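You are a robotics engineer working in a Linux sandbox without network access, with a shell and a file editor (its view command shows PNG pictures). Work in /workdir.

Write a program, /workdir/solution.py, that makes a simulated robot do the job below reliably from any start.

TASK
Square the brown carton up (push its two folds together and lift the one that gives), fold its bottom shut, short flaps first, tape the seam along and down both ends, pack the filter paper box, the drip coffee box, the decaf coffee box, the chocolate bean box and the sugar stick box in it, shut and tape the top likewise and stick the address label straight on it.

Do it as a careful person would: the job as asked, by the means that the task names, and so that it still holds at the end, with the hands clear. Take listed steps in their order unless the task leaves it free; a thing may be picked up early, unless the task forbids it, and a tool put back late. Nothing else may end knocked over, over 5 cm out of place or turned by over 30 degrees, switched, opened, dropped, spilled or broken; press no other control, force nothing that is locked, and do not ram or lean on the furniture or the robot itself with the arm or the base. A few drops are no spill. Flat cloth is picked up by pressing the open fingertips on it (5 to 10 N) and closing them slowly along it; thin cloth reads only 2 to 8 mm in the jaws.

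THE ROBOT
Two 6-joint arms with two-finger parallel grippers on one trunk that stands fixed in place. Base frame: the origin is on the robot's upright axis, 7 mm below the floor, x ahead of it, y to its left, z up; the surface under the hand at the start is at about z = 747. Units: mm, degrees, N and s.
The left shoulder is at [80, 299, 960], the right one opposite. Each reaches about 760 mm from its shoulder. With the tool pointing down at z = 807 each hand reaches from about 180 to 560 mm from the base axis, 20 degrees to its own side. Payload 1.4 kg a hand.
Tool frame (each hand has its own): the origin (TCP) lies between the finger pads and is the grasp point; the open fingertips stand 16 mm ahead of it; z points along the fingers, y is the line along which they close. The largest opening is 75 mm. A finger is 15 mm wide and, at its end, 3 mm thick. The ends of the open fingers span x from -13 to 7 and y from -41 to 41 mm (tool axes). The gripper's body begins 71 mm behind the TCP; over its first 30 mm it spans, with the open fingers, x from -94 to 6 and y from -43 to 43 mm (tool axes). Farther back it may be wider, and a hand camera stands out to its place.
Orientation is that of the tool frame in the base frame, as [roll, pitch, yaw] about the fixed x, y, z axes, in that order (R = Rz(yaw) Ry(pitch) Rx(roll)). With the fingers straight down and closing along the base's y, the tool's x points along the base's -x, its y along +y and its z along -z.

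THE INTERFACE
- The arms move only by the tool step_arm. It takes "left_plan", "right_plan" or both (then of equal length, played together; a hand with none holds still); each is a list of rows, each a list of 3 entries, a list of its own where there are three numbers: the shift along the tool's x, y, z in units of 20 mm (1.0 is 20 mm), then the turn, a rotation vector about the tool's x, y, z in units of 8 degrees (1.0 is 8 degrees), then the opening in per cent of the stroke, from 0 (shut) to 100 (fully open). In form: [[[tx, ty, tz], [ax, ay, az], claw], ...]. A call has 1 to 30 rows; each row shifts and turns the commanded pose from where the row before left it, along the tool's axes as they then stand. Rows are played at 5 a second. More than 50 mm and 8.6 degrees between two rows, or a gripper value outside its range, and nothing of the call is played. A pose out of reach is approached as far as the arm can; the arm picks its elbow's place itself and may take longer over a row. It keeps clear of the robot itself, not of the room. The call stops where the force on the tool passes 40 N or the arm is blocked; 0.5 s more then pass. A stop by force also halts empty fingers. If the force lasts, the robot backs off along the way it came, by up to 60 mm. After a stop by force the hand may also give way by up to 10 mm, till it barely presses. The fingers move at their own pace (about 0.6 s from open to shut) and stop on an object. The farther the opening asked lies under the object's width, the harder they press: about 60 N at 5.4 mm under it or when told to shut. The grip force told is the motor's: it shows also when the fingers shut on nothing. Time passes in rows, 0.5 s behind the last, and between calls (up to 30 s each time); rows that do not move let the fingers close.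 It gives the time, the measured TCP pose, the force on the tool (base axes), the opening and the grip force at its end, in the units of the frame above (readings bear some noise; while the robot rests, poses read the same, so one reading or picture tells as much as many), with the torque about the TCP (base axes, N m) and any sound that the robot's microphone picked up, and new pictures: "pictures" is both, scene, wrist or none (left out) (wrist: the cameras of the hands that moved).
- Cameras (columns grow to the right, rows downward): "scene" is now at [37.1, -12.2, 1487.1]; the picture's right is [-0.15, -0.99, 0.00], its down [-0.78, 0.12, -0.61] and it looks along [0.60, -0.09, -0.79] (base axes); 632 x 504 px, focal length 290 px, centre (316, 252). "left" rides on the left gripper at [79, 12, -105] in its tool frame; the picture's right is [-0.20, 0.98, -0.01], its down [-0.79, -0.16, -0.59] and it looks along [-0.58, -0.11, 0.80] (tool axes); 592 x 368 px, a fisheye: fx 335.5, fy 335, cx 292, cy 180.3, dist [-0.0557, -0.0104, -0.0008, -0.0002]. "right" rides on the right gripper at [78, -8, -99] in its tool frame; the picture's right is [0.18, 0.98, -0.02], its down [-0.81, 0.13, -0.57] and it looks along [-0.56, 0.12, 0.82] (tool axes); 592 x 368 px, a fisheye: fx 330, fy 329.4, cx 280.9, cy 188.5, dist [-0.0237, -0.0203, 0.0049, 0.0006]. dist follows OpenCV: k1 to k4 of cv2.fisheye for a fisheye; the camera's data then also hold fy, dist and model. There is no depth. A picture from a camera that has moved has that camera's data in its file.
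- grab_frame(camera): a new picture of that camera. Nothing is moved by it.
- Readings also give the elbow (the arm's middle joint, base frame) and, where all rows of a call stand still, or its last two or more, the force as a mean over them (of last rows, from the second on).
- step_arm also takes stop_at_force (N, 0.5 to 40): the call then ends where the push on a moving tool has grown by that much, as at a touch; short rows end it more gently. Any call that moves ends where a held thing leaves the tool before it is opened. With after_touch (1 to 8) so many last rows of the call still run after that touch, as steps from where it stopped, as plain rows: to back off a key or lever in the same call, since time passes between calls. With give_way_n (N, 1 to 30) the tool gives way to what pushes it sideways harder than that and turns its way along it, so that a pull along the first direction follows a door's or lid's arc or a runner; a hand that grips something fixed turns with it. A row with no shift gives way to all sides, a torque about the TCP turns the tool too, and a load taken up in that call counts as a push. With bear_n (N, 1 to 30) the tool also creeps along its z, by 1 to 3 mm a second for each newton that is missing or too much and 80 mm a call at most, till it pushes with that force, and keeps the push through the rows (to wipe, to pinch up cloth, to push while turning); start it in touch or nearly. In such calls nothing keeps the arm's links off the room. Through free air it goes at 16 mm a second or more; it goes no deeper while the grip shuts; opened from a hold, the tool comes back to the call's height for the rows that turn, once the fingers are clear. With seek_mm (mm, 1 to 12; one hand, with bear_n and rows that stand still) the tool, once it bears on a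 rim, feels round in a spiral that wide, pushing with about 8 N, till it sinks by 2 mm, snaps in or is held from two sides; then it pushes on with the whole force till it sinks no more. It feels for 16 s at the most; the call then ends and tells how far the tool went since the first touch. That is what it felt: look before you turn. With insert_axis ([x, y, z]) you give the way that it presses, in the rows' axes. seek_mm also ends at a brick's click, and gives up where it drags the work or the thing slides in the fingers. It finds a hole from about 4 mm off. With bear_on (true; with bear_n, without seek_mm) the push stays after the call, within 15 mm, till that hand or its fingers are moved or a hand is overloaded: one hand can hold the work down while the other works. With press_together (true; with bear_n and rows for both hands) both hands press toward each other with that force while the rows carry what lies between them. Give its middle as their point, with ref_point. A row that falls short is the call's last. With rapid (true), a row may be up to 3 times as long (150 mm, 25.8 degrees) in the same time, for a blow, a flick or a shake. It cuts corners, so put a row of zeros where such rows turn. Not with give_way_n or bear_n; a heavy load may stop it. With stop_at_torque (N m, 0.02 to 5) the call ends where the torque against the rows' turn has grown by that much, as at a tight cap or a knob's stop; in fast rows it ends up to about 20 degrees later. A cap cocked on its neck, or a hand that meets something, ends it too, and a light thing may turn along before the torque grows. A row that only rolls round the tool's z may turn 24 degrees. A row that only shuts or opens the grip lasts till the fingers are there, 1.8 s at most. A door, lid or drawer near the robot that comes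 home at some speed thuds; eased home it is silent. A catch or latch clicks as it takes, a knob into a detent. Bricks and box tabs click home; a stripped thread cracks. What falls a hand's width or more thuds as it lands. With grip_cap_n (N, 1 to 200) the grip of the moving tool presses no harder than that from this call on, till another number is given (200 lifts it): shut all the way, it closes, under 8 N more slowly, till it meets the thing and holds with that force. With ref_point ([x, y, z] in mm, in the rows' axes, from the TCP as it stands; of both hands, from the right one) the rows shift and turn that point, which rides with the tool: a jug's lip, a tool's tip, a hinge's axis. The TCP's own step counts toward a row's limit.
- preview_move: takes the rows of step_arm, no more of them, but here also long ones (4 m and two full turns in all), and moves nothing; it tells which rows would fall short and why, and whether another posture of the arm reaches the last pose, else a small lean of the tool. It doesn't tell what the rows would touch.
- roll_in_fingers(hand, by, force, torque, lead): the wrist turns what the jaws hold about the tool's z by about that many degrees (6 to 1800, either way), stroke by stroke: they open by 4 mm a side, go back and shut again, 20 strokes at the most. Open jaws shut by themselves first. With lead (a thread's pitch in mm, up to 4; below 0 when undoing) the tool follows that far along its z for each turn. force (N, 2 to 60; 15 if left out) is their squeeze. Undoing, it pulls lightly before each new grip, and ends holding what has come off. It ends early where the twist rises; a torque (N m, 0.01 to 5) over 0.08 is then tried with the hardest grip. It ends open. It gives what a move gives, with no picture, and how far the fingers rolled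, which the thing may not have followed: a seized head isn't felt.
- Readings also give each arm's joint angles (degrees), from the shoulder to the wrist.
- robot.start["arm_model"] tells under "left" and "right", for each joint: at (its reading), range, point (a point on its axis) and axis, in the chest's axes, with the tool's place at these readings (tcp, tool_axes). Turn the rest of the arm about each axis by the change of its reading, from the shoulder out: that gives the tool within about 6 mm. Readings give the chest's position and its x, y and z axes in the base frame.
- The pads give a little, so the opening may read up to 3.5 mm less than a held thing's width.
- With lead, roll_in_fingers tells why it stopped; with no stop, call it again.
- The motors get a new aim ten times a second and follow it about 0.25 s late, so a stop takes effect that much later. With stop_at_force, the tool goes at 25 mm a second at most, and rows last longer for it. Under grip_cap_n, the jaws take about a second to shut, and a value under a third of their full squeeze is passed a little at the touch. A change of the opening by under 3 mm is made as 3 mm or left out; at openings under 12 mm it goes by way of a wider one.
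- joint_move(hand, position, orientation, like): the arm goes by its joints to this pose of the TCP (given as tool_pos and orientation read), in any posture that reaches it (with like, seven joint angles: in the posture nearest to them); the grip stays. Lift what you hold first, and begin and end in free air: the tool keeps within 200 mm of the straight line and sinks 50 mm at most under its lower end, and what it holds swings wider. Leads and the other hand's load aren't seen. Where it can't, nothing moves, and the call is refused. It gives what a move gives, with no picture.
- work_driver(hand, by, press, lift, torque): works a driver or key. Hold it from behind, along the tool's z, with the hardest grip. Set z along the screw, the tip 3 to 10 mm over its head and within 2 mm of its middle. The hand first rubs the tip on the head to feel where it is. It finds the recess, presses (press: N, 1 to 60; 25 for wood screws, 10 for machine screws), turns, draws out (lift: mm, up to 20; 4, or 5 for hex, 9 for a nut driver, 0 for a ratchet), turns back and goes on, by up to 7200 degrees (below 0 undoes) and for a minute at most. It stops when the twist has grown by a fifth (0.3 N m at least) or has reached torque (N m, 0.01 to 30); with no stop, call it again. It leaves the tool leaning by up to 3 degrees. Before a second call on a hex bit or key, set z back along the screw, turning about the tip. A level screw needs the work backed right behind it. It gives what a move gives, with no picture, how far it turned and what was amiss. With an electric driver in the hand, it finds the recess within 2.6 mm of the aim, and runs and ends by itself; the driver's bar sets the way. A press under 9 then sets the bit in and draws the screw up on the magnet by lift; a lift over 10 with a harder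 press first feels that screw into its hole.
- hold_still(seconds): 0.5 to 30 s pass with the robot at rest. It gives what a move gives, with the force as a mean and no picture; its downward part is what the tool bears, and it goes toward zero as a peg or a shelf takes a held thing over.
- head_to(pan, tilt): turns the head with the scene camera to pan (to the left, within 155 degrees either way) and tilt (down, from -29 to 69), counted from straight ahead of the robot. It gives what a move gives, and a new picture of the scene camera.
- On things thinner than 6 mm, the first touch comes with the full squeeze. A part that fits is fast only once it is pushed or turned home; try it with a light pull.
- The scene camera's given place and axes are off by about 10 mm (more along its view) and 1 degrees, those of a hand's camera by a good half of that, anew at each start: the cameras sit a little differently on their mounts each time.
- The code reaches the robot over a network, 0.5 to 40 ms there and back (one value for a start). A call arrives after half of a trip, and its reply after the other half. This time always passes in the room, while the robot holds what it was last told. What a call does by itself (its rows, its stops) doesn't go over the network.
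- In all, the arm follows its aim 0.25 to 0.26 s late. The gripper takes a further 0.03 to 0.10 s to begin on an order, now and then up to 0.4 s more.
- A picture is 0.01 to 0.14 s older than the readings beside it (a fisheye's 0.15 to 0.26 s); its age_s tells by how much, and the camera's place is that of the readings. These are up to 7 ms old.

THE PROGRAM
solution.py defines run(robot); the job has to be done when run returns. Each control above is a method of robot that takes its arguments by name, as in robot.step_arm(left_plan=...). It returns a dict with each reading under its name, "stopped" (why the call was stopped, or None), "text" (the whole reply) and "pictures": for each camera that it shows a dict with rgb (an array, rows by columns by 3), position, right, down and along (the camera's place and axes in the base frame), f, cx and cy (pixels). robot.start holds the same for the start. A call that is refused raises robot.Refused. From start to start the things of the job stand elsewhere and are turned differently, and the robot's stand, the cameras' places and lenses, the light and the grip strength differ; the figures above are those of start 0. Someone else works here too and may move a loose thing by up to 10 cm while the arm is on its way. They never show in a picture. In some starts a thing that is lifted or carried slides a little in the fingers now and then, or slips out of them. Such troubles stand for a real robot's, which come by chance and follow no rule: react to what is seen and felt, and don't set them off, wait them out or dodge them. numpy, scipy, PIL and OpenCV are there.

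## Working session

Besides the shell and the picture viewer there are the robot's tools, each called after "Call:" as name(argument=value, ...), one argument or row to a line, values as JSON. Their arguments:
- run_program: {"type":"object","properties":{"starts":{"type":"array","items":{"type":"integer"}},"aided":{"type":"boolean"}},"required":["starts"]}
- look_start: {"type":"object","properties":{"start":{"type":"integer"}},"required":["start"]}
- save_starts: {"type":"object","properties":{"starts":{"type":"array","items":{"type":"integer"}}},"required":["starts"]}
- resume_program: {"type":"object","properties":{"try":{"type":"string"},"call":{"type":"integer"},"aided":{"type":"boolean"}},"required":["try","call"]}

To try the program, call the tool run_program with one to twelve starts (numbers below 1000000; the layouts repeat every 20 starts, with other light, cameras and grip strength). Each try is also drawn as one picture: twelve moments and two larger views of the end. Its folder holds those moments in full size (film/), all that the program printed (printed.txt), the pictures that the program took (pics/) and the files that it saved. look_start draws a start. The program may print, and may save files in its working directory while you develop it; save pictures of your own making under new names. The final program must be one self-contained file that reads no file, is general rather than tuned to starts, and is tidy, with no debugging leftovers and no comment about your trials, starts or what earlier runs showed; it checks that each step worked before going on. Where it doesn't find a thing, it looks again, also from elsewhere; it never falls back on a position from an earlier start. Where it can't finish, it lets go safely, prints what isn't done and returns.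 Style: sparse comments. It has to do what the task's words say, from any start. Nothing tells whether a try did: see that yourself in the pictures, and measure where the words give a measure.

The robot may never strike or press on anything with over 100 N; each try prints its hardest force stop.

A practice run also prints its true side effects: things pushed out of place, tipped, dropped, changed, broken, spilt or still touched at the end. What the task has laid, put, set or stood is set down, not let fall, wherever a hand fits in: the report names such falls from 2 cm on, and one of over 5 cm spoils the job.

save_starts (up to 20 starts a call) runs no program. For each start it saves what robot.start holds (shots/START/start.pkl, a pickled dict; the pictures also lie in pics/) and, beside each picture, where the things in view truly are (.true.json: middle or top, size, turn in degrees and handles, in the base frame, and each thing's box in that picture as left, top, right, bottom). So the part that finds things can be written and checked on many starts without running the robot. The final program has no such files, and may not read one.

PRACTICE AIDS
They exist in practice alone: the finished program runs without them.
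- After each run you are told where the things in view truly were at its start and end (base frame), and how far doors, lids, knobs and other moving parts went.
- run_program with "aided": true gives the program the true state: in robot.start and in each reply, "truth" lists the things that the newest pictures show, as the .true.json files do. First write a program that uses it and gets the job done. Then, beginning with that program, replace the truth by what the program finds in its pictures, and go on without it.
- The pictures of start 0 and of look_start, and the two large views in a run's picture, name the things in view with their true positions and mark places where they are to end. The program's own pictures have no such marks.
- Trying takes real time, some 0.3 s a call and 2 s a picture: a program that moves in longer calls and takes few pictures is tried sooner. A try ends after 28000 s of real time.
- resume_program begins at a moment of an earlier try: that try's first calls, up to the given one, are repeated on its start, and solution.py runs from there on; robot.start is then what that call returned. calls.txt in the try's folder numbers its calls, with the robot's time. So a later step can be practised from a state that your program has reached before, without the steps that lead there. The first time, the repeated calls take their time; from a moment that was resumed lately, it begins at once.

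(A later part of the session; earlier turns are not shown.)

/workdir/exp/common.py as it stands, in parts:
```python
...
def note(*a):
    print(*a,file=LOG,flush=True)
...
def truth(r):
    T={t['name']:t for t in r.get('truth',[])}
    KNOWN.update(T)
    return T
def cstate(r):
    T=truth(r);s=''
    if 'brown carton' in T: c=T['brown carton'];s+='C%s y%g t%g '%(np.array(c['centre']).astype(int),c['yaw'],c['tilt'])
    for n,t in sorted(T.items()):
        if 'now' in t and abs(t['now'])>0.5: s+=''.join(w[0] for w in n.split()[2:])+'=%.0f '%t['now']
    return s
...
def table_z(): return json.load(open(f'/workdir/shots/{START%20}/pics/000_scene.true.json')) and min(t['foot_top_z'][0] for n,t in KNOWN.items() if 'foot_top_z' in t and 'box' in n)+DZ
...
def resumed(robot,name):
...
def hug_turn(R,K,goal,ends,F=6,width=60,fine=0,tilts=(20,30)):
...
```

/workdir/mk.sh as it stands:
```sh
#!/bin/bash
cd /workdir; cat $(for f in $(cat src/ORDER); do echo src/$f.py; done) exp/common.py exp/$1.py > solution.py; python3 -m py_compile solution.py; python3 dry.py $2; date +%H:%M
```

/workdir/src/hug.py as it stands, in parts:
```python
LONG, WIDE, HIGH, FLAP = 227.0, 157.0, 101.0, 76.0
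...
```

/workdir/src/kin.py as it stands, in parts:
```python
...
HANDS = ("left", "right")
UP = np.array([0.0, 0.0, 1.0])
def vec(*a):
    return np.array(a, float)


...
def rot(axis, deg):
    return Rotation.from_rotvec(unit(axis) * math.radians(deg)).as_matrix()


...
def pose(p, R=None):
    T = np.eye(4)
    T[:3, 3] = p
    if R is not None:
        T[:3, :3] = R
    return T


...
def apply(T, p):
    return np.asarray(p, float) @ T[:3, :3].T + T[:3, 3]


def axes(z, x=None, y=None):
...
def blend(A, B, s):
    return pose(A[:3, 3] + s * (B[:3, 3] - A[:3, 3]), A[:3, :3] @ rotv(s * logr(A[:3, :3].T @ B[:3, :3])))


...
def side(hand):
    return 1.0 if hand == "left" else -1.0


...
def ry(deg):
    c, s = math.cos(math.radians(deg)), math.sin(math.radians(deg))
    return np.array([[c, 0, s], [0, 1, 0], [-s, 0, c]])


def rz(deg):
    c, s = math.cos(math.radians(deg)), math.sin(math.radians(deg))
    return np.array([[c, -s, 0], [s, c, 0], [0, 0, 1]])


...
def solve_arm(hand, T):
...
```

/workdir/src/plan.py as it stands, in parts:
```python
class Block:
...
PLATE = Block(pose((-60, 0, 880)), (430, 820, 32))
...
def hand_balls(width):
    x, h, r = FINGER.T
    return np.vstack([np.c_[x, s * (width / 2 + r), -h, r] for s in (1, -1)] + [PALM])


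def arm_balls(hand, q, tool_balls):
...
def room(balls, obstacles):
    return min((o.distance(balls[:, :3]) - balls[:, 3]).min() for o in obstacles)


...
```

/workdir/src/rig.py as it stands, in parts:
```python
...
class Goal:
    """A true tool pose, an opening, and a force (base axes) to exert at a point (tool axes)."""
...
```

Call:
run_program(
  starts=[20,40],
  aided=true,
)

```text
start 20: the program crashed; ended at 137 s after 70 calls; force stops 0; side effects: mo carton back is still touched; mo carton left is still touched; picture: runs/026_start20/film.png
truly, at the start (base frame, mm): brown carton middle [436.0, 54.0, 746.0], turned -94.0 degrees; filter paper box middle [618.0, 102.0, 758.0], turned 123.0 degrees; brown carton inside top [392.0, 57.0, 823.0], turned -94.0 degrees; drip coffee box middle [556.0, 224.0, 764.0], turned -10.0 degrees; decaf coffee box middle [620.0, 367.0, 764.0], turned 90.0 degrees; chocolate bean box middle [439.0, 298.0, 761.0], turned 178.0 degrees; sugar stick box middle [324.0, 360.0, 759.0], turned 8.0 degrees; address label middle [374.0, -428.0, 819.0], turned -94.0 degrees; brown carton back bottom flap middle [338.0, -90.0, 755.0], turned to 0.0 degrees (shut 90.0, open 0.0); brown carton front bottom flap middle [348.0, 60.0, 746.0], turned to 0.0 degrees (shut 90.0, open 0.0); brown carton back wall middle [427.0, -95.0, 755.0], turned to 178.0 degrees (shut 90.0, open 0.0); brown carton left bottom flap middle [354.0, 95.0, 753.0], turned to 0.0 degrees (shut 90.0, open 0.0); brown carton left wall middle [439.0, 89.0, 753.0], turned to 2.0 degrees (shut 90.0, open 0.0); brown carton back top flap middle [516.0, -101.0, 755.0], turned to 0.0 degrees (shut 90.0, open 0.0); brown carton front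 top flap middle [525.0, 49.0, 746.0], turned to 0.0 degrees (shut 90.0, open 0.0); brown carton left top flap middle [523.0, 84.0, 753.0], turned to 0.0 degrees (shut 90.0, open 0.0)
truly, at the end (base frame, mm): brown carton middle [430.0, -15.0, 748.0], turned -92.0 degrees; filter paper box middle [622.0, 101.0, 758.0], turned 122.0 degrees; brown carton inside top [388.0, -14.0, 826.0], turned -92.0 degrees; drip coffee box middle [556.0, 224.0, 764.0], turned -10.0 degrees; decaf coffee box middle [620.0, 367.0, 764.0], turned 90.0 degrees; chocolate bean box middle [439.0, 298.0, 761.0], turned 178.0 degrees; sugar stick box middle [324.0, 360.0, 759.0], turned 8.0 degrees; address label middle [374.0, -428.0, 819.0], turned -94.0 degrees; brown carton left wall middle [436.0, 85.0, 824.0], turned to 80.3 degrees (shut 90.0, open 0.0); brown carton left top flap middle [521.0, 82.0, 821.0], turned to -0.0 degrees (shut 90.0, open 0.0); brown carton back wall middle [435.0, -40.0, 899.0], turned to 99.7 degrees (shut 90.0, open 0.0); brown carton right wall middle [430.0, -139.0, 823.0], turned to 80.3 degrees (shut 90.0, open 0.0); brown carton back top flap middle [524.0, -42.0, 896.0], turned to 0.0 degrees (shut 90.0, open 0.0); brown carton right top flap middle [514.0, -141.0, 820.0], turned to -0.0 degrees (shut 90.0, open 0.0); brown carton left bottom flap middle [351.0, 87.0, 827.0], turned to -0.0 degrees (shut 90.0, open 0.0); brown carton back bottom flap middle [346.0, -37.0, 902.0], turned to 0.1 degrees (shut 90.0, open 0.0)
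truly, parts that move: brown carton back bottom flap turns from 90 (shut) to 0 (open) degrees: 0 at the start, 0 to 0.1 on the way, 0.1 at the end; brown carton front bottom flap turns from 90 (shut) to 0 (open) degrees: 0 at the start, 0 to 0.7 on the way, 0.7 at the end; brown carton back wall turns from 90 (shut) to 0 (open) degrees: 178 at the start, 45 to 178 on the way, 99.7 at the end; brown carton left bottom flap turns from 90 (shut) to 0 (open) degrees: 0 at the start, 0 to 0 on the way, -0 at the end; brown carton left wall turns from 90 (shut) to 0 (open) degrees: 2 at the start, 2 to 135 on the way, 80.3 at the end; brown carton back top flap turns from 90 (shut) to 0 (open) degrees: 0 at the start, 0 to 0 on the way, 0 at the end; brown carton front top flap turns from 90 (shut) to 0 (open) degrees: 0 at the start, 0 to 0.3 on the way, 0.3 at the end; brown carton left top flap turns from 90 (shut) to 0 (open) degrees: 0 at the start, 0 to 0 on the way, -0 at the end
Traceback (most recent call last):
  File "solution.py", line 879, in run
    hug_turn(R,K,goal,(-127,127),tilts=(-40,-30,20,30))
    ~~~~~~~~^^^^^^^^^^^^^^^^^^^^^^^^^^^^^^^^^^^^^^^^^^^
  File "solution.py", line 850, in hug_turn
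    do(at(goal,0,0),at(goal,20),speed=40,dwell=2,pictures='scene');show(R,'released')
    ~~^^^^^^^^^^^^^^^^^^^^^^^^^^^^^^^^^^^^^^^^^^^^^^^^^^^^^^^^^^^^
  File "solution.py", line 841, in do
    def do(*S,**kw): R.move({h:[s[h] for s in S] for h in HANDS},**kw)
                     ~~~~~~^^^^^^^^^^^^^^^^^^^^^^^^^^^^^^^^^^^^^^^^^^^
  File "solution.py", line 329, in move
    self.arms[h].motor_angles(g.T)
    ~~~~~~~~~~~~~~~~~~~~~~~~~^^^^^
  File "solution.py", line 233, in motor_angles
    raise Trouble("the %s hand cannot reach %s" % (self.hand, T[:3, 3].round()))
<run_path>.Trouble: the right hand cannot reach [ 446. -170.  877.]

start 40: the program crashed; ended at 133 s after 70 calls; force stops 0; side effects: mo carton back is still touched; picture: runs/026_start40/film.png
truly, at the start (base frame, mm): brown carton middle [436.0, 54.0, 740.0], turned -94.0 degrees; filter paper box middle [618.0, 102.0, 752.0], turned 123.0 degrees; brown carton inside top [392.0, 57.0, 817.0], turned -94.0 degrees; drip coffee box middle [556.0, 224.0, 758.0], turned -10.0 degrees; decaf coffee box middle [620.0, 367.0, 758.0], turned 90.0 degrees; chocolate bean box middle [439.0, 298.0, 755.0], turned 178.0 degrees; sugar stick box middle [324.0, 360.0, 753.0], turned 8.0 degrees; address label middle [374.0, -428.0, 813.0], turned -94.0 degrees; brown carton back bottom flap middle [338.0, -90.0, 749.0], turned to 0.0 degrees (shut 90.0, open 0.0); brown carton back wall middle [427.0, -95.0, 749.0], turned to 178.0 degrees (shut 90.0, open 0.0); brown carton front bottom flap middle [348.0, 60.0, 740.0], turned to 0.0 degrees (shut 90.0, open 0.0); brown carton left bottom flap middle [354.0, 95.0, 746.0], turned to 0.0 degrees (shut 90.0, open 0.0); brown carton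 left wall middle [439.0, 89.0, 746.0], turned to 2.0 degrees (shut 90.0, open 0.0); brown carton back top flap middle [516.0, -101.0, 749.0], turned to 0.0 degrees (shut 90.0, open 0.0); red tape gun middle [468.0, -283.0, 767.0], turned 6.0 degrees; slate coaster middle [440.0, 673.0, 742.0], turned 35.0 degrees
truly, at the end (base frame, mm): brown carton middle [421.0, 36.0, 740.0], turned -88.0 degrees; filter paper box middle [622.0, 101.0, 752.0], turned 122.0 degrees; brown carton inside top [377.0, 34.0, 817.0], turned -88.0 degrees; drip coffee box middle [556.0, 224.0, 758.0], turned -10.0 degrees; decaf coffee box middle [620.0, 367.0, 758.0], turned 90.0 degrees; chocolate bean box middle [439.0, 298.0, 755.0], turned 178.0 degrees; sugar stick box middle [324.0, 360.0, 753.0], turned 8.0 degrees; address label middle [374.0, -428.0, 813.0], turned -94.0 degrees; brown carton left wall middle [418.0, 104.0, 804.0], turned to 54.8 degrees (shut 90.0, open 0.0); brown carton back wall middle [425.0, -50.0, 866.0], turned to 125.2 degrees (shut 90.0, open 0.0); brown carton left top flap middle [503.0, 108.0, 804.0], turned to -0.0 degrees (shut 90.0, open 0.0); brown carton right wall middle [428.0, -119.0, 802.0], turned to 54.8 degrees (shut 90.0, open 0.0); brown carton back top flap middle [514.0, -47.0, 866.0], turned to 0.1 degrees (shut 90.0, open 0.0); brown carton right top flap middle [512.0, -115.0, 802.0], turned to -0.0 degrees (shut 90.0, open 0.0); brown carton back bottom flap middle [336.0, -54.0, 866.0], turned to 0.1 degrees (shut 90.0, open 0.0); brown carton left bottom flap middle [334.0, 101.0, 804.0], turned to -0.0 degrees (shut 90.0, open 0.0)
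truly, parts that move: brown carton back bottom flap turns from 90 (shut) to 0 (open) degrees: 0 at the start, 0 to 0.1 on the way, 0.1 at the end; brown carton back wall turns from 90 (shut) to 0 (open) degrees: 178 at the start, 45 to 178 on the way, 125.2 at the end; brown carton front bottom flap turns from 90 (shut) to 0 (open) degrees: 0 at the start, 0 to 0.2 on the way, 0.2 at the end; brown carton left bottom flap turns from 90 (shut) to 0 (open) degrees: 0 at the start, 0 to 0 on the way, -0 at the end; brown carton left wall turns from 90 (shut) to 0 (open) degrees: 2 at the start, 2 to 135 on the way, 54.8 at the end; brown carton back top flap turns from 90 (shut) to 0 (open) degrees: 0 at the start, 0 to 0.1 on the way, 0.1 at the end; brown carton left top flap turns from 90 (shut) to 0 (open) degrees: 0 at the start, 0 to 0 on the way, -0 at the end; brown carton front top flap turns from 90 (shut) to 0 (open) degrees: 0 at the start, 0 to 0.3 on the way, 0.3 at the end
Traceback (most recent call last):
  File "solution.py", line 879, in run
    hug_turn(R,K,goal,(-127,127),tilts=(-40,-30,20,30))
    ~~~~~~~~^^^^^^^^^^^^^^^^^^^^^^^^^^^^^^^^^^^^^^^^^^^
  File "solution.py", line 850, in hug_turn
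    do(at(goal,0,0),at(goal,20),speed=40,dwell=2,pictures='scene');show(R,'released')
    ~~^^^^^^^^^^^^^^^^^^^^^^^^^^^^^^^^^^^^^^^^^^^^^^^^^^^^^^^^^^^^
  File "solution.py", line 841, in do
    def do(*S,**kw): R.move({h:[s[h] for s in S] for h in HANDS},**kw)
                     ~~~~~~^^^^^^^^^^^^^^^^^^^^^^^^^^^^^^^^^^^^^^^^^^^
  File "solution.py", line 329, in move
    self.arms[h].motor_angles(g.T)
    ~~~~~~~~~~~~~~~~~~~~~~~~~^^^^^
  File "solution.py", line 233, in motor_angles
    raise Trouble("the %s hand cannot reach %s" % (self.hand, T[:3, 3].round()))
<run_path>.Trouble: the right hand cannot reach [ 448. -169.  873.]
```

```bash
cd /workdir && ./L 2 | sed 's/\.0,/,/g; s/  */ /g' | grep -v calibr
```

```text
runs/026_start20
cpu 9.286166906356812
-2.1845154721597737 -0.8560845181424384
open t=96 l[437 173 754] e[-4 -2 3] F[1 26 4] o0 r[416 -189 780] e[2 13 -1] F[-3 -23 2] o0 C[437 55 746] y-94 t0 bw=168 lw=12 rw=12 
90 t=101 l[433 68 753] e[-2 -2 -1] F[-1 2 0] o0 r[418 -147 900] e[2 9 -3] F[-2 -2 3] o0 C[429 -58 748] y-94 t1 bw=83 lw=97 rw=97 
over t=110 r[421 -47 854] e[-2 1 -2] F[-1 -2 3] o0 C[429 -45 746] y-94 t0 bw=45 lw=135 rw=135 
off t=115 r[418 -159 949] e[1 0 -1] F[2 2 0] o0 C[432 -37 746] y-94 t0 bw=97 lw=83 rw=83 
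CK sq20 026_start20 call 64
hug [(18, 150, -30), (1, 30, 20)]
hug t=130 l[429 93 842] e[-3 1 -3] F[0 6 2] o60 r[411 -168 843] e[-2 0 -2] F[-2 -7 2] o60 C[432 -43 746] y-94 t0 bw=91 lw=89 rw=89 
mid t=133 l[436 91 927] e[-6 -10 4] F[-2 0 0] o60 r[426 -144 933] e[-6 16 6] F[1 0 0] o60 C[430 -15 746] y-92 t0 bw=103 lw=77 rw=77 
down t=137 l[441 101 879] e[-4 -10 3] F[-1 1 1] o60 r[451 -127 914] e[5 23 37] F[-1 -3 7] o60 C[430 -15 748] y-92 t2 bw=100 lw=80 rw=80 
runs/026_start40
cpu 8.650804281234741
-2.332118719882942 -0.6967428891144891
open t=93 l[439 168 747] e[-3 -7 3] F[2 25 3] o0 r[413 -195 774] e[-1 7 -1] F[-3 -26 3] o0 C[437 50 740] y-94 t0 bw=168 lw=12 rw=12 
90 t=98 l[435 71 747] e[0 1 -1] F[-1 3 0] o0 r[418 -145 894] e[2 10 -3] F[-2 -2 2] o0 C[431 -56 741] y-93 t1 bw=83 lw=97 rw=97 
over t=107 r[421 -46 847] e[-2 2 -3] F[-1 -2 3] o0 C[432 -43 740] y-93 t0 bw=45 lw=135 rw=135 
off t=112 r[416 -159 943] e[-2 0 -1] F[0 -1 0] o0 C[433 -37 740] y-93 t0 bw=98 lw=82 rw=82 
CK sq40 026_start40 call 64
hug [(19, 150, -30), (0, 30, 30)]
hug t=126 l[429 93 836] e[-2 1 -2] F[0 6 0] o60 r[414 -168 839] e[1 0 -1] F[-1 -7 0] o60 C[433 -43 740] y-93 t0 bw=91 lw=89 rw=89 
mid t=129 l[437 92 922] e[-5 -9 5] F[-1 -1 1] o60 r[425 -141 930] e[-8 18 7] F[-3 2 0] o60 C[428 12 740] y-91 t0 bw=106 lw=74 rw=74 
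down t=133 l[444 99 877] e[-2 -11 7] F[0 -1 0] o60 r[448 -127 888] e[0 22 15] F[0 -1 0] o60 C[421 36 740] y-88 t0 bw=125 lw=55 rw=55 
```

```bash
cd /workdir && cat > exp/e14.py <<'E'
def run(robot):
    R,x=resumed(robot,'sq3');z0=table_z()
    K=pose((433,-66,z0+WIDE/2),rz(-4)@axes((1,0,0),x=(0,1,0)))
    goal=pose((420,-20,z0+HIGH/2+FLAP),axes((0,0,-1),x=(0,1,0)))
    at0,do,path=hug_turn(R,K,goal,(-127,127),fine=1,tilts=(-30,))
    for W in ((0,60),(60,0),(0,0)):
        def at(*a):
            G=at0(*a)
            for h,w in zip(HANDS,W): G[h].width=w
            return G
        note(W);do(at0(K,0,0));do(at0(K,8));do(at(K,8),dwell=5);do(at(K,0),at(K,0,6),at(path[1],0,6),speed=40)
        for s in (0.5,0.7,0.9,1.2,2,3):
            do(at(blend(path[1],path[2],s),0,6),speed=60,pictures='scene');T=truth(R.last)
            note(s,[T.get('brown carton %s'%w,{}).get('centre',[0])[-1] for w in ('left wall','right wall')],T['brown carton left wall']['axis'],cstate(R.last)[-6:])
        do(at(K,0,3),at(K,0,0),at(K,8),speed=30)
E
./mk.sh e14 | tail -2
```

```text
01:48
```

Call:
resume_program(
  try="018_start0",
  call=39,
  aided=true,
)

```text
start 0: the program ran to its end; ended at 132 s after 37 calls; force stops 0; side effects: mo carton back is still touched; picture: runs/027_start0/film.png
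truly, at the start (base frame, mm): brown carton middle [436.0, 54.0, 748.0], turned -94.0 degrees; filter paper box middle [618.0, 102.0, 761.0], turned 123.0 degrees; brown carton inside top [392.0, 57.0, 825.0], turned -94.0 degrees; drip coffee box middle [556.0, 224.0, 767.0], turned -10.0 degrees; decaf coffee box middle [620.0, 367.0, 767.0], turned 90.0 degrees; chocolate bean box middle [439.0, 298.0, 764.0], turned 178.0 degrees; sugar stick box middle [324.0, 360.0, 762.0], turned 8.0 degrees; address label middle [374.0, -428.0, 822.0], turned -94.0 degrees; brown carton back bottom flap middle [338.0, -90.0, 758.0], turned to 0.0 degrees (shut 90.0, open 0.0); brown carton front bottom flap middle [348.0, 60.0, 748.0], turned to 0.0 degrees (shut 90.0, open 0.0); brown carton back wall middle [427.0, -95.0, 758.0], turned to 178.0 degrees (shut 90.0, open 0.0); brown carton left bottom flap middle [354.0, 95.0, 755.0], turned to 0.0 degrees (shut 90.0, open 0.0); brown carton left wall middle [439.0, 89.0, 755.0], turned to 2.0 degrees (shut 90.0, open 0.0); brown carton back top flap middle [516.0, -101.0, 758.0], turned to 0.0 degrees (shut 90.0, open 0.0); brown carton front top flap middle [525.0, 49.0, 748.0], turned to 0.0 degrees (shut 90.0, open 0.0); brown carton left top flap middle [523.0, 84.0, 755.0], turned to 0.0 degrees (shut 90.0, open 0.0)
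truly, at the end (base frame, mm): brown carton middle [453.0, 26.0, 751.0], turned -95.0 degrees; filter paper box middle [630.0, 106.0, 761.0], turned 115.0 degrees; brown carton inside top [409.0, 28.0, 828.0], turned -95.0 degrees; drip coffee box middle [556.0, 224.0, 767.0], turned -10.0 degrees; decaf coffee box middle [620.0, 367.0, 767.0], turned 90.0 degrees; chocolate bean box middle [439.0, 298.0, 764.0], turned 178.0 degrees; sugar stick box middle [324.0, 360.0, 762.0], turned 8.0 degrees; brown carton left wall middle [459.0, 80.0, 805.0], turned to 41.9 degrees (shut 90.0, open 0.0); brown carton left bottom flap middle [374.0, 88.0, 805.0], turned to -0.0 degrees (shut 90.0, open 0.0); brown carton right wall middle [437.0, -142.0, 798.0], turned to 41.9 degrees (shut 90.0, open 0.0); brown carton right bottom flap middle [353.0, -133.0, 798.0], turned to -0.0 degrees (shut 90.0, open 0.0); brown carton left top flap middle [543.0, 71.0, 805.0], turned to 1.1 degrees (shut 90.0, open 0.0); brown carton back wall middle [442.0, -88.0, 852.0], turned to 138.1 degrees (shut 90.0, open 0.0); brown carton front bottom flap middle [365.0, 34.0, 751.0], turned to 0.7 degrees (shut 90.0, open 0.0); brown carton right top flap middle [522.0, -150.0, 798.0], turned to 0.4 degrees (shut 90.0, open 0.0); red tape gun middle [468.0, -283.0, 776.0], turned 6.0 degrees
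truly, parts that move: brown carton back bottom flap turns from 90 (shut) to 0 (open) degrees: 0 at the start, 0 to 0.1 on the way, 0.1 at the end; brown carton front bottom flap turns from 90 (shut) to 0 (open) degrees: 0 at the start, 0 to 0.7 on the way, 0.7 at the end; brown carton back wall turns from 90 (shut) to 0 (open) degrees: 178 at the start, 89.4 to 178 on the way, 138.1 at the end; brown carton left bottom flap turns from 90 (shut) to 0 (open) degrees: 0 at the start, 0 to 0 on the way, -0 at the end; brown carton left wall turns from 90 (shut) to 0 (open) degrees: 2 at the start, 2 to 90.6 on the way, 41.9 at the end; brown carton back top flap turns from 90 (shut) to 0 (open) degrees: 0 at the start, 0 to 0.1 on the way, 0.1 at the end; brown carton front top flap turns from 90 (shut) to 0 (open) degrees: 0 at the start, 0 to 0 on the way, 0 at the end; brown carton left top flap turns from 90 (shut) to 0 (open) degrees: 0 at the start, 0 to 1.1 on the way, 1.1 at the end
```

```bash
cd /workdir && ./L | sed 's/\.0,/,/g; s/  */ /g'
```

```text
runs/027_start0
hug [(18, 150, -30), (6, 20, 20)]
hug t=90 l[431 66 845] e[-1 1 -2] F[0 6 2] o60 r[411 -194 845] e[-3 0 -2] F[0 -7 1] o60 C[434 -69 749] y-95 t0 bw=90 ltf=1 lw=90 rw=90 
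(0, 60)
0.5 [845, 845.0] [-0.99, 0.09, 0.07] rw=90 
0.7 [850, 850.0] [-0.99, 0.1, 0.09] rw=91 
0.9 [837, 852.0] [-0.99, 0.12, 0.11] rw=88 
1.2 [838, 862.0] [-0.99, 0.11, 0.12] rw=85 
2 [826, 873.0] [-1, 0.04, 0.01] rw=77 
3 [825, 880.0] [-1, 0.03, 0.0] rw=74 
(60, 0)
0.5 [842, 842.0] [-0.99, 0.07, 0.07] rw=90 
0.7 [844, 845.0] [-0.99, 0.08, 0.1] rw=90 
0.9 [847, 848.0] [-0.99, 0.08, 0.12] rw=90 
1.2 [825, 858.0] [-1, 0.04, 0.0] rw=84 
2 [825, 873.0] [-1, 0.02, 0.0] rw=80 
3 [825, 889.0] [-1, 0, 0.0] rw=68 
(0, 0)
0.5 [838, 838.0] [-1, 0.02, 0.09] rw=88 
0.7 [844, 841.0] [-0.99, 0.03, 0.12] rw=88 
0.9 [846, 845.0] [-0.99, 0.03, 0.14] rw=88 
1.2 [824, 853.0] [-0.99, 0.12, 0.0] rw=71 
2 [824, 864.0] [-0.99, 0.12, 0.0] rw=66 
3 [823, 822.0] [-0.99, 0.12, 0.0] rw=75 
```

```bash
cd /workdir && cat > exp/e14.py <<'E'
def run(robot):
    R,x=resumed(robot,'sq3');z0=table_z()
    K=pose((433,-66,z0+WIDE/2),rz(-4)@axes((1,0,0),x=(0,1,0)))
    goal=pose((420,-20,z0+HIGH/2+FLAP),axes((0,0,-1),x=(0,1,0)))
    at0,do,path=hug_turn(R,K,goal,(-127,127),fine=1,tilts=(-30,))
    for fixed in ('right','left'):
        def at(T,*a):
            G=at0(T,*a);G['left'].width=0
            g=G[fixed];c=vec(7,0,16) if fixed=='left' else vec(-3,0,16)
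            G[fixed]=Goal(pose(apply(g.T,c),at0(K)[fixed].T[:3,:3])@pose(-c),g.width,g.push[:3],at=c)
            return G
        note(fixed);do(at0(K,0,0));do(at0(K,8));do(at(K,8),dwell=5);do(at(K,0),at(K,0,6),at(path[1],0,6),speed=40)
        for s in (0.7,1.2,2,3):
            do(at(blend(path[1],path[2],s),0,6),speed=60,pictures='scene');T=truth(R.last)
            note(s,[T.get('brown carton %s'%w,{}).get('centre',[0])[-1] for w in ('left wall','right wall')],T.get('brown carton back wall',{}).get('axis'),cstate(R.last)[-6:])
        do(at(K,0,3),at(K,0,0),at(K,8),speed=30)
E
./mk.sh e14 | tail -2
```

```text
dry ok
01:51
```

Call:
resume_program(
  try="018_start0",
  call=39,
  aided=true,
)

```text
start 0: the program ran to its end; ended at 114 s after 22 calls; force stops 0; side effects: mo carton back is still touched; picture: runs/028_start0/film.png
truly, at the start (base frame, mm): brown carton middle [436.0, 54.0, 748.0], turned -94.0 degrees; filter paper box middle [618.0, 102.0, 761.0], turned 123.0 degrees; brown carton inside top [392.0, 57.0, 825.0], turned -94.0 degrees; drip coffee box middle [556.0, 224.0, 767.0], turned -10.0 degrees; decaf coffee box middle [620.0, 367.0, 767.0], turned 90.0 degrees; chocolate bean box middle [439.0, 298.0, 764.0], turned 178.0 degrees; sugar stick box middle [324.0, 360.0, 762.0], turned 8.0 degrees; address label middle [374.0, -428.0, 822.0], turned -94.0 degrees; brown carton back bottom flap middle [338.0, -90.0, 758.0], turned to 0.0 degrees (shut 90.0, open 0.0); brown carton front bottom flap middle [348.0, 60.0, 748.0], turned to 0.0 degrees (shut 90.0, open 0.0); brown carton back wall middle [427.0, -95.0, 758.0], turned to 178.0 degrees (shut 90.0, open 0.0); brown carton left bottom flap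 middle [354.0, 95.0, 755.0], turned to 0.0 degrees (shut 90.0, open 0.0); brown carton left wall middle [439.0, 89.0, 755.0], turned to 2.0 degrees (shut 90.0, open 0.0); brown carton back top flap middle [516.0, -101.0, 758.0], turned to 0.0 degrees (shut 90.0, open 0.0); brown carton front top flap middle [525.0, 49.0, 748.0], turned to 0.0 degrees (shut 90.0, open 0.0); brown carton left top flap middle [523.0, 84.0, 755.0], turned to 0.0 degrees (shut 90.0, open 0.0)
truly, at the end (base frame, mm): brown carton middle [466.0, 60.0, 748.0], turned -104.0 degrees; filter paper box middle [646.0, 119.0, 761.0], turned 102.0 degrees; brown carton inside top [423.0, 71.0, 825.0], turned -104.0 degrees; drip coffee box middle [556.0, 224.0, 767.0], turned -10.0 degrees; decaf coffee box middle [620.0, 367.0, 767.0], turned 90.0 degrees; chocolate bean box middle [439.0, 298.0, 764.0], turned 178.0 degrees; sugar stick box middle [324.0, 360.0, 762.0], turned 8.0 degrees; brown carton left wall middle [479.0, 113.0, 801.0], turned to 40.5 degrees (shut 90.0, open 0.0); brown carton left bottom flap middle [397.0, 133.0, 801.0], turned to -0.0 degrees (shut 90.0, open 0.0); brown carton back wall middle [440.0, -50.0, 850.0], turned to 139.5 degrees (shut 90.0, open 0.0); brown carton right wall middle [427.0, -103.0, 798.0], turned to 40.5 degrees (shut 90.0, open 0.0); brown carton back bottom flap middle [353.0, -30.0, 850.0], turned to 0.0 degrees (shut 90.0, open 0.0); brown carton front bottom flap middle [380.0, 81.0, 749.0], turned to 0.2 degrees (shut 90.0, open 0.0); red tape gun middle [468.0, -283.0, 776.0], turned 6.0 degrees; brown carton left top flap middle [562.0, 93.0, 800.0], turned to 1.1 degrees (shut 90.0, open 0.0); brown carton right top flap middle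 [510.0, -123.0, 798.0], turned to 0.4 degrees (shut 90.0, open 0.0)
truly, parts that move: brown carton back bottom flap turns from 90 (shut) to 0 (open) degrees: 0 at the start, 0 to 0 on the way, 0 at the end; brown carton front bottom flap turns from 90 (shut) to 0 (open) degrees: 0 at the start, 0 to 0.2 on the way, 0.2 at the end; brown carton back wall turns from 90 (shut) to 0 (open) degrees: 178 at the start, 89.6 to 178 on the way, 139.5 at the end; brown carton left bottom flap turns from 90 (shut) to 0 (open) degrees: 0 at the start, 0 to 0 on the way, -0 at the end; brown carton left wall turns from 90 (shut) to 0 (open) degrees: 2 at the start, 2 to 90.4 on the way, 40.5 at the end; brown carton back top flap turns from 90 (shut) to 0 (open) degrees: 0 at the start, 0 to 0 on the way, 0 at the end; brown carton front top flap turns from 90 (shut) to 0 (open) degrees: 0 at the start, 0 to 0 on the way, 0 at the end; brown carton left top flap turns from 90 (shut) to 0 (open) degrees: 0 at the start, 0 to 1.1 on the way, 1.1 at the end
```

```bash
cd /workdir && ./L | sed 's/\.0,/,/g; s/  */ /g'
```

```text
runs/028_start0
hug [(18, 150, -30), (6, 20, 20)]
hug t=90 l[431 67 844] e[-1 1 -4] F[0 6 1] o60 r[411 -194 846] e[-2 0 -2] F[0 -7 0] o60 C[435 -69 748] y-95 t0 bw=90 ltf=1 lw=90 rw=90 
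right
0.7 [848, 847.0] [-0.99, 0.11, 0.03] rw=90 
1.2 [825, 858.0] [-0.99, 0.12, 0.0] rw=82 
2 [825, 872.0] [-0.99, 0.11, 0.0] rw=78 
3 [825, 884.0] [-0.99, 0.12, 0.0] rw=76 
left
0.7 [825, 850.0] [-0.99, 0.14, 0.0] rw=81 
1.2 [825, 857.0] [-0.99, 0.13, 0.0] rw=80 
2 [825, 866.0] [-0.99, 0.12, 0.0] rw=79 
3 [825, 824.0] [-0.99, 0.16, 0.0] rw=81 
```

```bash
cd /workdir && cat > exp/e14.py <<'E'
def run(robot):
    R,x=resumed(robot,'sq3');z0=table_z()
    K=pose((433,-66,z0+WIDE/2),rz(-4)@axes((1,0,0),x=(0,1,0)))
    goal=pose((420,-20,z0+HIGH/2+FLAP),axes((0,0,-1),x=(0,1,0)))
    at,do,path=hug_turn(R,K,goal,(-127,127),fine=1,tilts=(-30,))
    def step(p,F):
        do(at(pose(p)@K,0,F),speed=40,pictures='scene');T=truth(R.last)
        note(p,F,'%.1f'%R.last['time_s'],*[np.array(T.get('brown carton %s wall'%w,{}).get('centre',[0])).astype(int) for w in HANDS],*[apply(R.at(h),(2,0,16)).round().astype(int) for h in HANDS],cstate(R.last)[-3:])
    for p,F in (((0,0,15),8),((8,0,15),8),((16,0,15),8),((0,0,15),8),((0,0,26),8),((8,0,26),8),((0,0,26),8),((0,0,32),8),((0,0,40),8),((-8,0,40),8),((0,0,40),8),((8,0,40),8),((16,0,40),8),((16,0,40),5),((16,0,40),3),((16,0,40),1.5),((16,0,40),0)): step(p,F)
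E
./mk.sh e14 | tail -2
```

```text
dry ok
01:53
```

Call:
resume_program(
  try="018_start0",
  call=39,
  aided=true,
)

```text
start 0: the program ran to its end; ended at 104 s after 21 calls; force stops 0; side effects: mo carton right is still touched; picture: runs/029_start0/film.png
truly, at the start (base frame, mm): brown carton middle [436.0, 54.0, 748.0], turned -94.0 degrees; filter paper box middle [618.0, 102.0, 761.0], turned 123.0 degrees; brown carton inside top [392.0, 57.0, 825.0], turned -94.0 degrees; drip coffee box middle [556.0, 224.0, 767.0], turned -10.0 degrees; decaf coffee box middle [620.0, 367.0, 767.0], turned 90.0 degrees; chocolate bean box middle [439.0, 298.0, 764.0], turned 178.0 degrees; sugar stick box middle [324.0, 360.0, 762.0], turned 8.0 degrees; address label middle [374.0, -428.0, 822.0], turned -94.0 degrees; brown carton back bottom flap middle [338.0, -90.0, 758.0], turned to 0.0 degrees (shut 90.0, open 0.0); brown carton front bottom flap middle [348.0, 60.0, 748.0], turned to 0.0 degrees (shut 90.0, open 0.0); brown carton back wall middle [427.0, -95.0, 758.0], turned to 178.0 degrees (shut 90.0, open 0.0); brown carton left bottom flap middle [354.0, 95.0, 755.0], turned to 0.0 degrees (shut 90.0, open 0.0); brown carton left wall middle [439.0, 89.0, 755.0], turned to 2.0 degrees (shut 90.0, open 0.0); brown carton back top flap middle [516.0, -101.0, 758.0], turned to 0.0 degrees (shut 90.0, open 0.0); brown carton front top flap middle [525.0, 49.0, 748.0], turned to 0.0 degrees (shut 90.0, open 0.0); brown carton left top flap middle [523.0, 84.0, 755.0], turned to 0.0 degrees (shut 90.0, open 0.0)
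truly, at the end (base frame, mm): brown carton middle [449.0, -67.0, 748.0], turned -94.0 degrees; filter paper box middle [623.0, 99.0, 761.0], turned 122.0 degrees; drip coffee box middle [556.0, 224.0, 767.0], turned -10.0 degrees; decaf coffee box middle [620.0, 367.0, 767.0], turned 90.0 degrees; chocolate bean box middle [439.0, 298.0, 764.0], turned 178.0 degrees; sugar stick box middle [324.0, 360.0, 762.0], turned 8.0 degrees; brown carton right wall middle [440.0, -180.0, 825.0], turned to 88.9 degrees (shut 90.0, open 0.0); brown carton left wall middle [458.0, 43.0, 825.0], turned to 88.9 degrees (shut 90.0, open 0.0); brown carton right bottom flap middle [356.0, -173.0, 825.0], turned to -0.0 degrees (shut 90.0, open 0.0); brown carton left bottom flap middle [373.0, 50.0, 825.0], turned to -0.0 degrees (shut 90.0, open 0.0); brown carton left top flap middle [542.0, 36.0, 825.0], turned to 1.1 degrees (shut 90.0, open 0.0); brown carton right top flap middle [525.0, -186.0, 825.0], turned to 0.4 degrees (shut 90.0, open 0.0); brown carton back wall middle [449.0, -70.0, 902.0], turned to 91.1 degrees (shut 90.0, open 0.0); red tape gun middle [468.0, -283.0, 776.0], turned 6.0 degrees; brown carton back bottom flap middle [360.0, -63.0, 902.0], turned to 0.0 degrees (shut 90.0, open 0.0); brown carton back top flap middle [538.0, -77.0, 902.0], turned to 0.0 degrees (shut 90.0, open 0.0)
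truly, parts that move: brown carton back bottom flap turns from 90 (shut) to 0 (open) degrees: 0 at the start, 0 to 0 on the way, 0 at the end; brown carton front bottom flap turns from 90 (shut) to 0 (open) degrees: 0 at the start, 0 to 0.2 on the way, 0.2 at the end; brown carton back wall turns from 90 (shut) to 0 (open) degrees: 178 at the start, 89.9 to 178 on the way, 91.1 at the end; brown carton left bottom flap turns from 90 (shut) to 0 (open) degrees: 0 at the start, 0 to 0 on the way, -0 at the end; brown carton left wall turns from 90 (shut) to 0 (open) degrees: 2 at the start, 2 to 90.1 on the way, 88.9 at the end; brown carton back top flap turns from 90 (shut) to 0 (open) degrees: 0 at the start, 0 to 0 on the way, 0 at the end; brown carton front top flap turns from 90 (shut) to 0 (open) degrees: 0 at the start, 0 to 0 on the way, 0 at the end; brown carton left top flap turns from 90 (shut) to 0 (open) degrees: 0 at the start, 0 to 1.1 on the way, 1.1 at the end
```

```bash
cd /workdir && ./L | sed 's/\.0,/,/g; s/  */ /g'
```

```text
runs/029_start0
hug [(18, 150, -30), (6, 20, 20)]
hug t=90 l[431 66 845] e[-1 1 -2] F[0 6 2] o60 r[411 -194 845] e[-3 0 -2] F[0 -7 1] o60 C[434 -69 749] y-95 t0 bw=90 ltf=1 lw=90 rw=90 
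(0, 0, 15) 8 90.6 [444 42 836] [ 423 -180 840] [436 51 854] [ 417 -179 857] 89 
(8, 0, 15) 8 91.5 [453 42 837] [ 436 -182 840] [444 50 854] [ 430 -180 857] 89 
(16, 0, 15) 8 92.5 [462 43 838] [ 442 -180 839] [453 50 855] [ 436 -179 857] 90 
(0, 0, 15) 8 93.4 [444 42 834] [ 423 -181 839] [436 51 852] [ 417 -178 856] 89 
(0, 0, 26) 8 94.3 [446 42 846] [ 424 -181 851] [438 51 864] [ 418 -178 869] 89 
(8, 0, 26) 8 95.3 [454 41 848] [ 434 -182 852] [446 50 865] [ 428 -179 869] 89 
(0, 0, 26) 8 96.0 [445 42 844] [ 422 -180 849] [438 52 862] [ 416 -177 867] 89 
(0, 0, 32) 8 96.7 [446 42 852] [ 424 -180 857] [439 51 870] [ 418 -177 874] 89 
(0, 0, 40) 8 97.7 [446 42 860] [ 423 -180 865] [439 52 878] [ 418 -177 883] 89 
(-8, 0, 40) 8 98.4 [438 42 861] [ 415 -180 865] [431 52 879] [ 409 -178 883] 89 
(0, 0, 40) 8 99.3 [445 42 861] [ 425 -181 865] [438 50 878] [ 419 -179 883] 89 
(8, 0, 40) 8 100.3 [452 43 860] [ 432 -179 859] [444 51 877] [ 427 -178 878] 90 
(16, 0, 40) 8 101.2 [462 43 862] [ 440 -180 862] [453 50 879] [ 435 -178 880] 90 
(16, 0, 40) 5 101.9 [461 43 861] [ 440 -180 862] [453 51 879] [ 436 -179 880] 90 
(16, 0, 40) 3 102.7 [460 43 861] [ 440 -180 860] [453 52 878] [ 436 -180 878] 90 
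(16, 0, 40) 1.5 103.4 [460 43 861] [ 441 -180 859] [453 52 878] [ 437 -181 877] 90 
(16, 0, 40) 0 104.1 [458 43 825] [ 440 -180 825] [454 53 879] [ 438 -181 878] 89 
```

```bash
cd /workdir && cat > exp/e14.py <<'E'
def run(robot):
    R,x=resumed(robot,'sq3');z0=table_z()
    K=pose((433,-66,z0+WIDE/2),rz(-4)@axes((1,0,0),x=(0,1,0)))
    goal=pose((420,-20,z0+HIGH/2+FLAP),axes((0,0,-1),x=(0,1,0)))
    at0,do,path=hug_turn(R,K,goal,(-127,127),fine=1,tilts=(-30,))
    c=vec(7,0,16)
    def at(T,gap,F,spin,tilt):
        G=at0(T,gap,F);g=G['left']
        G['left']=Goal(pose(apply(g.T,c),rot(T[:3,0],spin)@g.T[:3,:3]@ry(tilt))@pose(-c),g.width,g.push[:3],at=c)
        return G
    def step(T,F,*a):
        do(at(T,0,F,*a),speed=40,pictures='scene');T=truth(R.last)
        note(a,F,'zz %.2f'%R.at('left')[2,2],*[np.array(T.get('brown carton %s wall'%w,{}).get('centre',[0])).astype(int) for w in HANDS],*[apply(R.at(h),(2,0,16)).round().astype(int) for h in HANDS],cstate(R.last)[-3:])
    def regrip(a,b):
        do(at(K,0,3,*a),at(K,0,0,*a),at(K,10,0,*a),at(K,10,0,*b),at(K,0,0,*b),at(K,0,6,*b),speed=40)
    regrip((0,0),(25,0))
    for z in (0,10,18): step(pose((0,0,z))@K,6,25,0)
    regrip((25,0),(0,12))
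    for s in (0,1,2,3,4,5,6): step(path[1+s],6,0,12)
E
./mk.sh e14 | tail -2
```

```text
dry ok
01:54
```

Call:
resume_program(
  try="018_start0",
  call=39,
  aided=true,
)

```text
start 0: the program ran to its end; ended at 108 s after 16 calls; force stops 0; side effects: none; picture: runs/030_start0/film.png
truly, at the start (base frame, mm): brown carton middle [436.0, 54.0, 748.0], turned -94.0 degrees; filter paper box middle [618.0, 102.0, 761.0], turned 123.0 degrees; brown carton inside top [392.0, 57.0, 825.0], turned -94.0 degrees; drip coffee box middle [556.0, 224.0, 767.0], turned -10.0 degrees; decaf coffee box middle [620.0, 367.0, 767.0], turned 90.0 degrees; chocolate bean box middle [439.0, 298.0, 764.0], turned 178.0 degrees; sugar stick box middle [324.0, 360.0, 762.0], turned 8.0 degrees; address label middle [374.0, -428.0, 822.0], turned -94.0 degrees; brown carton back bottom flap middle [338.0, -90.0, 758.0], turned to 0.0 degrees (shut 90.0, open 0.0); brown carton front bottom flap middle [348.0, 60.0, 748.0], turned to 0.0 degrees (shut 90.0, open 0.0); brown carton back wall middle [427.0, -95.0, 758.0], turned to 178.0 degrees (shut 90.0, open 0.0); brown carton left bottom flap middle [354.0, 95.0, 755.0], turned to 0.0 degrees (shut 90.0, open 0.0); brown carton left wall middle [439.0, 89.0, 755.0], turned to 2.0 degrees (shut 90.0, open 0.0); brown carton back top flap middle [516.0, -101.0, 758.0], turned to 0.0 degrees (shut 90.0, open 0.0); brown carton front top flap middle [525.0, 49.0, 748.0], turned to 0.0 degrees (shut 90.0, open 0.0); brown carton left top flap middle [523.0, 84.0, 755.0], turned to 0.0 degrees (shut 90.0, open 0.0)
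truly, at the end (base frame, mm): brown carton middle [403.0, -49.0, 748.0], turned -104.0 degrees; filter paper box middle [623.0, 99.0, 761.0], turned 122.0 degrees; drip coffee box middle [556.0, 224.0, 767.0], turned -10.0 degrees; decaf coffee box middle [620.0, 367.0, 767.0], turned 90.0 degrees; chocolate bean box middle [439.0, 298.0, 764.0], turned 178.0 degrees; sugar stick box middle [324.0, 360.0, 762.0], turned 8.0 degrees; address label middle [374.0, -428.0, 822.0], turned -94.0 degrees; brown carton left wall middle [429.0, 57.0, 825.0], turned to 87.6 degrees (shut 90.0, open 0.0); brown carton back top flap middle [488.0, -76.0, 902.0], turned to 0.1 degrees (shut 90.0, open 0.0); brown carton back wall middle [401.0, -55.0, 902.0], turned to 92.4 degrees (shut 90.0, open 0.0); brown carton right top flap middle [457.0, -181.0, 825.0], turned to 0.4 degrees (shut 90.0, open 0.0); brown carton right wall middle [375.0, -160.0, 825.0], turned to 87.6 degrees (shut 90.0, open 0.0); brown carton left top flap middle [512.0, 35.0, 825.0], turned to 1.1 degrees (shut 90.0, open 0.0); brown carton left bottom flap middle [347.0, 77.0, 825.0], turned to -0.0 degrees (shut 90.0, open 0.0); brown carton back bottom flap middle [315.0, -33.0, 902.0], turned to 0.0 degrees (shut 90.0, open 0.0); brown carton right bottom flap middle [292.0, -139.0, 825.0], turned to -0.0 degrees (shut 90.0, open 0.0)
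truly, parts that move: brown carton back bottom flap turns from 90 (shut) to 0 (open) degrees: 0 at the start, 0 to 0 on the way, 0 at the end; brown carton front bottom flap turns from 90 (shut) to 0 (open) degrees: 0 at the start, 0 to 0.2 on the way, 0.2 at the end; brown carton back wall turns from 90 (shut) to 0 (open) degrees: 178 at the start, 72 to 178 on the way, 92.4 at the end; brown carton left bottom flap turns from 90 (shut) to 0 (open) degrees: 0 at the start, 0 to 0 on the way, -0 at the end; brown carton left wall turns from 90 (shut) to 0 (open) degrees: 2 at the start, 2 to 108 on the way, 87.6 at the end; brown carton back top flap turns from 90 (shut) to 0 (open) degrees: 0 at the start, 0 to 0.1 on the way, 0.1 at the end; brown carton front top flap turns from 90 (shut) to 0 (open) degrees: 0 at the start, 0 to 0 on the way, 0 at the end; brown carton left top flap turns from 90 (shut) to 0 (open) degrees: 0 at the start, 0 to 1.1 on the way, 1.1 at the end
```

```bash
cd /workdir && ./L | sed 's/\.0,/,/g; s/  */ /g'
```

```text
runs/030_start0
hug [(18, 150, -30), (6, 20, 20)]
hug t=90 l[431 66 845] e[-1 1 -2] F[0 6 2] o60 r[411 -194 845] e[-3 0 -2] F[0 -7 1] o60 C[434 -69 749] y-95 t0 bw=90 ltf=1 lw=90 rw=90 
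(25, 0) 6 zz -0.41 [442 41 825] [ 426 -182 825] [436 51 843] [ 421 -181 844] 89 
(25, 0) 6 zz -0.41 [442 41 826] [ 425 -182 835] [436 51 850] [ 421 -181 854] 87 
(25, 0) 6 zz -0.42 [442 41 825] [ 426 -181 844] [435 50 858] [ 422 -181 862] 84 
(0, 12) 6 zz -0.16 [444 41 836] [ 426 -182 836] [437 50 853] [ 420 -181 856] 89 
(0, 12) 6 zz -0.19 [440 46 850] [ 425 -177 853] [436 53 868] [ 423 -177 873] 89 
(0, 12) 6 zz -0.22 [441 50 866] [ 424 -173 869] [441 57 882] [ 426 -172 889] 90 
(0, 12) 6 zz -0.24 [439 53 880] [ 423 -170 881] [441 61 895] [ 429 -169 900] 90 
(0, 12) 6 zz -0.26 [435 57 890] [ 421 -166 890] [441 64 904] [ 430 -166 910] 91 
(0, 12) 6 zz -0.28 [435 56 907] [ 380 -153 851] [442 66 912] [ 430 -155 917] 08 
(0, 12) 6 zz -0.28 [430 57 825] [ 375 -160 825] [440 65 920] [ 428 -143 925] 88 
```

```bash
cd /workdir
cat > src/hug.py <<'E'


LONG, WIDE, HIGH, FLAP = 227.0, 157.0, 101.0, 76.0


def rolled(K, goal, table, ends, steps=12):
    """Poses of the carton from K to goal, just clear of the table; ends: its reach along its own z."""
    corners = np.array([[0, y, z] for y in (-WIDE / 2, WIDE / 2) for z in ends])
    path = [K]
    for s in np.linspace(0, 1, steps + 1):
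        T = blend(K, goal, s)
        path.append(pose((0, 0, table + 14 - apply(T, corners)[:, 2].min())) @ T)
    return path + [goal]


def hug_grip(hand, path, obstacles, width=50):
    """Tool poses that keep the open fingertips on an end wall, level enough not to skid."""
    out = math.copysign(1, path[0][1, 0] * side(hand))
    balls = hand_balls(width)
    options = []
    for spin in range(0, 360, 5):
        flat = axes((-out, 0, 0), x=UP) @ rz(spin)
        free = vec(0, WIDE / 2 - 20, HIGH / 2 - 14) - np.abs(flat[:, 1]) * (width / 2 + 2)
        spot = vec(out * LONG / 2, 0, 0) + (path[0][2, :3] + path[-1][2, :3]) * np.minimum(free, 30)
        for most in (-35, -24, -14, -7, 7, 14, 24):
            corner = vec(7 if most < 0 else -3, 0, 16)
            way = []
            for K in path:
                R = K[:3, :3] @ flat
                rise = -R[2, 0] * np.sign(most)
                tilt = min(abs(most), math.degrees(math.asin(0.23 / max(rise, -2.5 * rise, 0.23))))
                way.append(pose(apply(K, spot), R @ ry(math.copysign(tilt, most))) @ pose(-corner))
            solved = [solve_arm(hand, T) for T in way]
            jump = np.abs(np.diff([q for q, _ in solved], axis=0)).max()
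            options.append((min(min(m for _, m in solved), 45 - jump), way, corner, solved, spin, most))
    best = None
    for margin, way, corner, solved, spin, tilt in sorted(options, key=lambda o: -o[0]):
        if best and margin < best[0]:
            break
        margin = min([margin] + [room(arm_balls(hand, q, balls), obstacles) for q, _ in solved[::2]])
        if not best or margin > best[0]:
            best = (margin, way, corner, out, spin, tilt)
    return best
E
cat > t.py <<'E'
from dev import *
z0=738
obs=[PLATE,Block(pose((600,0,z0-50)),(1400,3000,100))]
def K(x,y,yaw,roll):
    R=rz(yaw)@ry(roll)@axes((1,0,0),x=(0,1,0))
    h={0:WIDE/2,90:HIGH/2+FLAP,180:WIDE/2,270:HIGH/2+7,-90:HIGH/2+7}[roll]
    return pose((x,y,z0+h),R)
for x in (340,380,430,480):
  for y,yaw in ((0,0),(40,0),(40,5),(80,10)):
    s=''
    for a,b,ends in ((0,90,(-126,126)),(90,180,(-57,126)),(180,270,(-57,126)),(0,-90,(-57,126))):
        p=rolled(K(x,y,yaw,a),K(x,y,yaw,b),z0,ends)
        for h in HANDS:
            g=hug_grip(h,p,obs);s+='%s '%(g and '%3d(%3d,%3d)'%(g[0],g[4],g[5]))
        s+='| '
    print(x,y,yaw,s)
E
time python3 t.py
```

```text
340 0 0  11(140,-35)  11(220,-35) |  11(230,-35)  11(130,-35) |   9(130, 14)   9(230, 14) |   7(220, 14)   7(140, 14) | 
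340 40 0  11(150,-35)   9( 50, 24) |  11(240,-35)   9(325, 24) |   6(150, 14)  11(235, 24) |   4(235, 14)   5(150, 14) | 
340 40 5  11(135,-35)  11(215,-35) |  11(225,-35)  11(125,-35) |   7(130, 14)  11(225, 24) |   4(220, 14)   8(140, 14) | 
340 80 10  11(140,-35)  11(220,-35) |  11(220,-35)  11(315, 24) |   6(130, 14)  11(225, 24) |   3(225, 14)  11(135, 24) | 
380 0 0  11(155,-14)  11(205,-14) |  11(245,-24)  11(115,-24) |  11(140, 24)  11(220, 24) |   9(225, 14)   9(135, 14) | 
380 40 0  11(160,-24)  11( 45, 24) |  11(245,-35)  11(315, 24) |   7(150, 24)  11(225, 24) |   7(240, 14)  10(140, 24) | 
380 40 5  11(150,-35)  11(220,-35) |  11(235,-35)  11(300, 24) |   9(135, 14)  11(215, 24) |   7(225, 14)  10(130, 24) | 
380 80 10  11(150,-35)  11(200,-14) |  11(240,-35)  11(110,-35) |   8(140, 14)  11(215, 24) |   4(225, 24)   9(130, 14) | 
430 0 0  11(155,-35)  11(205,-35) |  11( 60, 24)  11(300, 24) |  10(145, 24)  10(215, 24) |  10(235, 14)  10(125, 14) | 
430 40 0  11(165,-24)  11( 35, 24) |  11(255,-24)  11(305, 24) |   6(160, 14)  11(215, 24) |   9( 65,-35)  10(130, 24) | 
430 40 5  11(155,-24)  11(200,-24) |  11(230,-35)  11(295, 24) |  11(145, 24)   9(210, 24) |   8(235, 14)   9(295,-35) | 
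430 80 10  11(155,-24)  11(195,-24) |  11(230,-35)  11(105,-35) |  10(145, 24)   8(205, 24) |  10(235, 14)   9(290,-35) | 
480 0 0  11(170,-14)  11(190,-14) |  11(260,-14)  11(100,-14) |   8(155, 24)   8(205, 24) |   9( 65,-35)   9(295,-35) | 
480 40 0   6(170,-24)  10( 30, 24) |  11(260,-24)  11(295, 24) |   5(165, 14)   9(210, 24) |   7( 70,-35)  11(125, 24) | 
480 40 5  11(160,-24)  11(190,-24) |  11(255,-24)  11(285, 14) |   9(150, 24)   6(195, 14) |  11(240, 14)  11(290,-35) | 
480 80 10  11(155,-35)  10(180,-14) |  11(245,-35)  11(100,-35) |   9(150, 24)   3(  0,-14) |   8( 65,-35)  11(275,-14) | 
real	0m27.360s
user	0m27.395s
sys	0m0.056s
```

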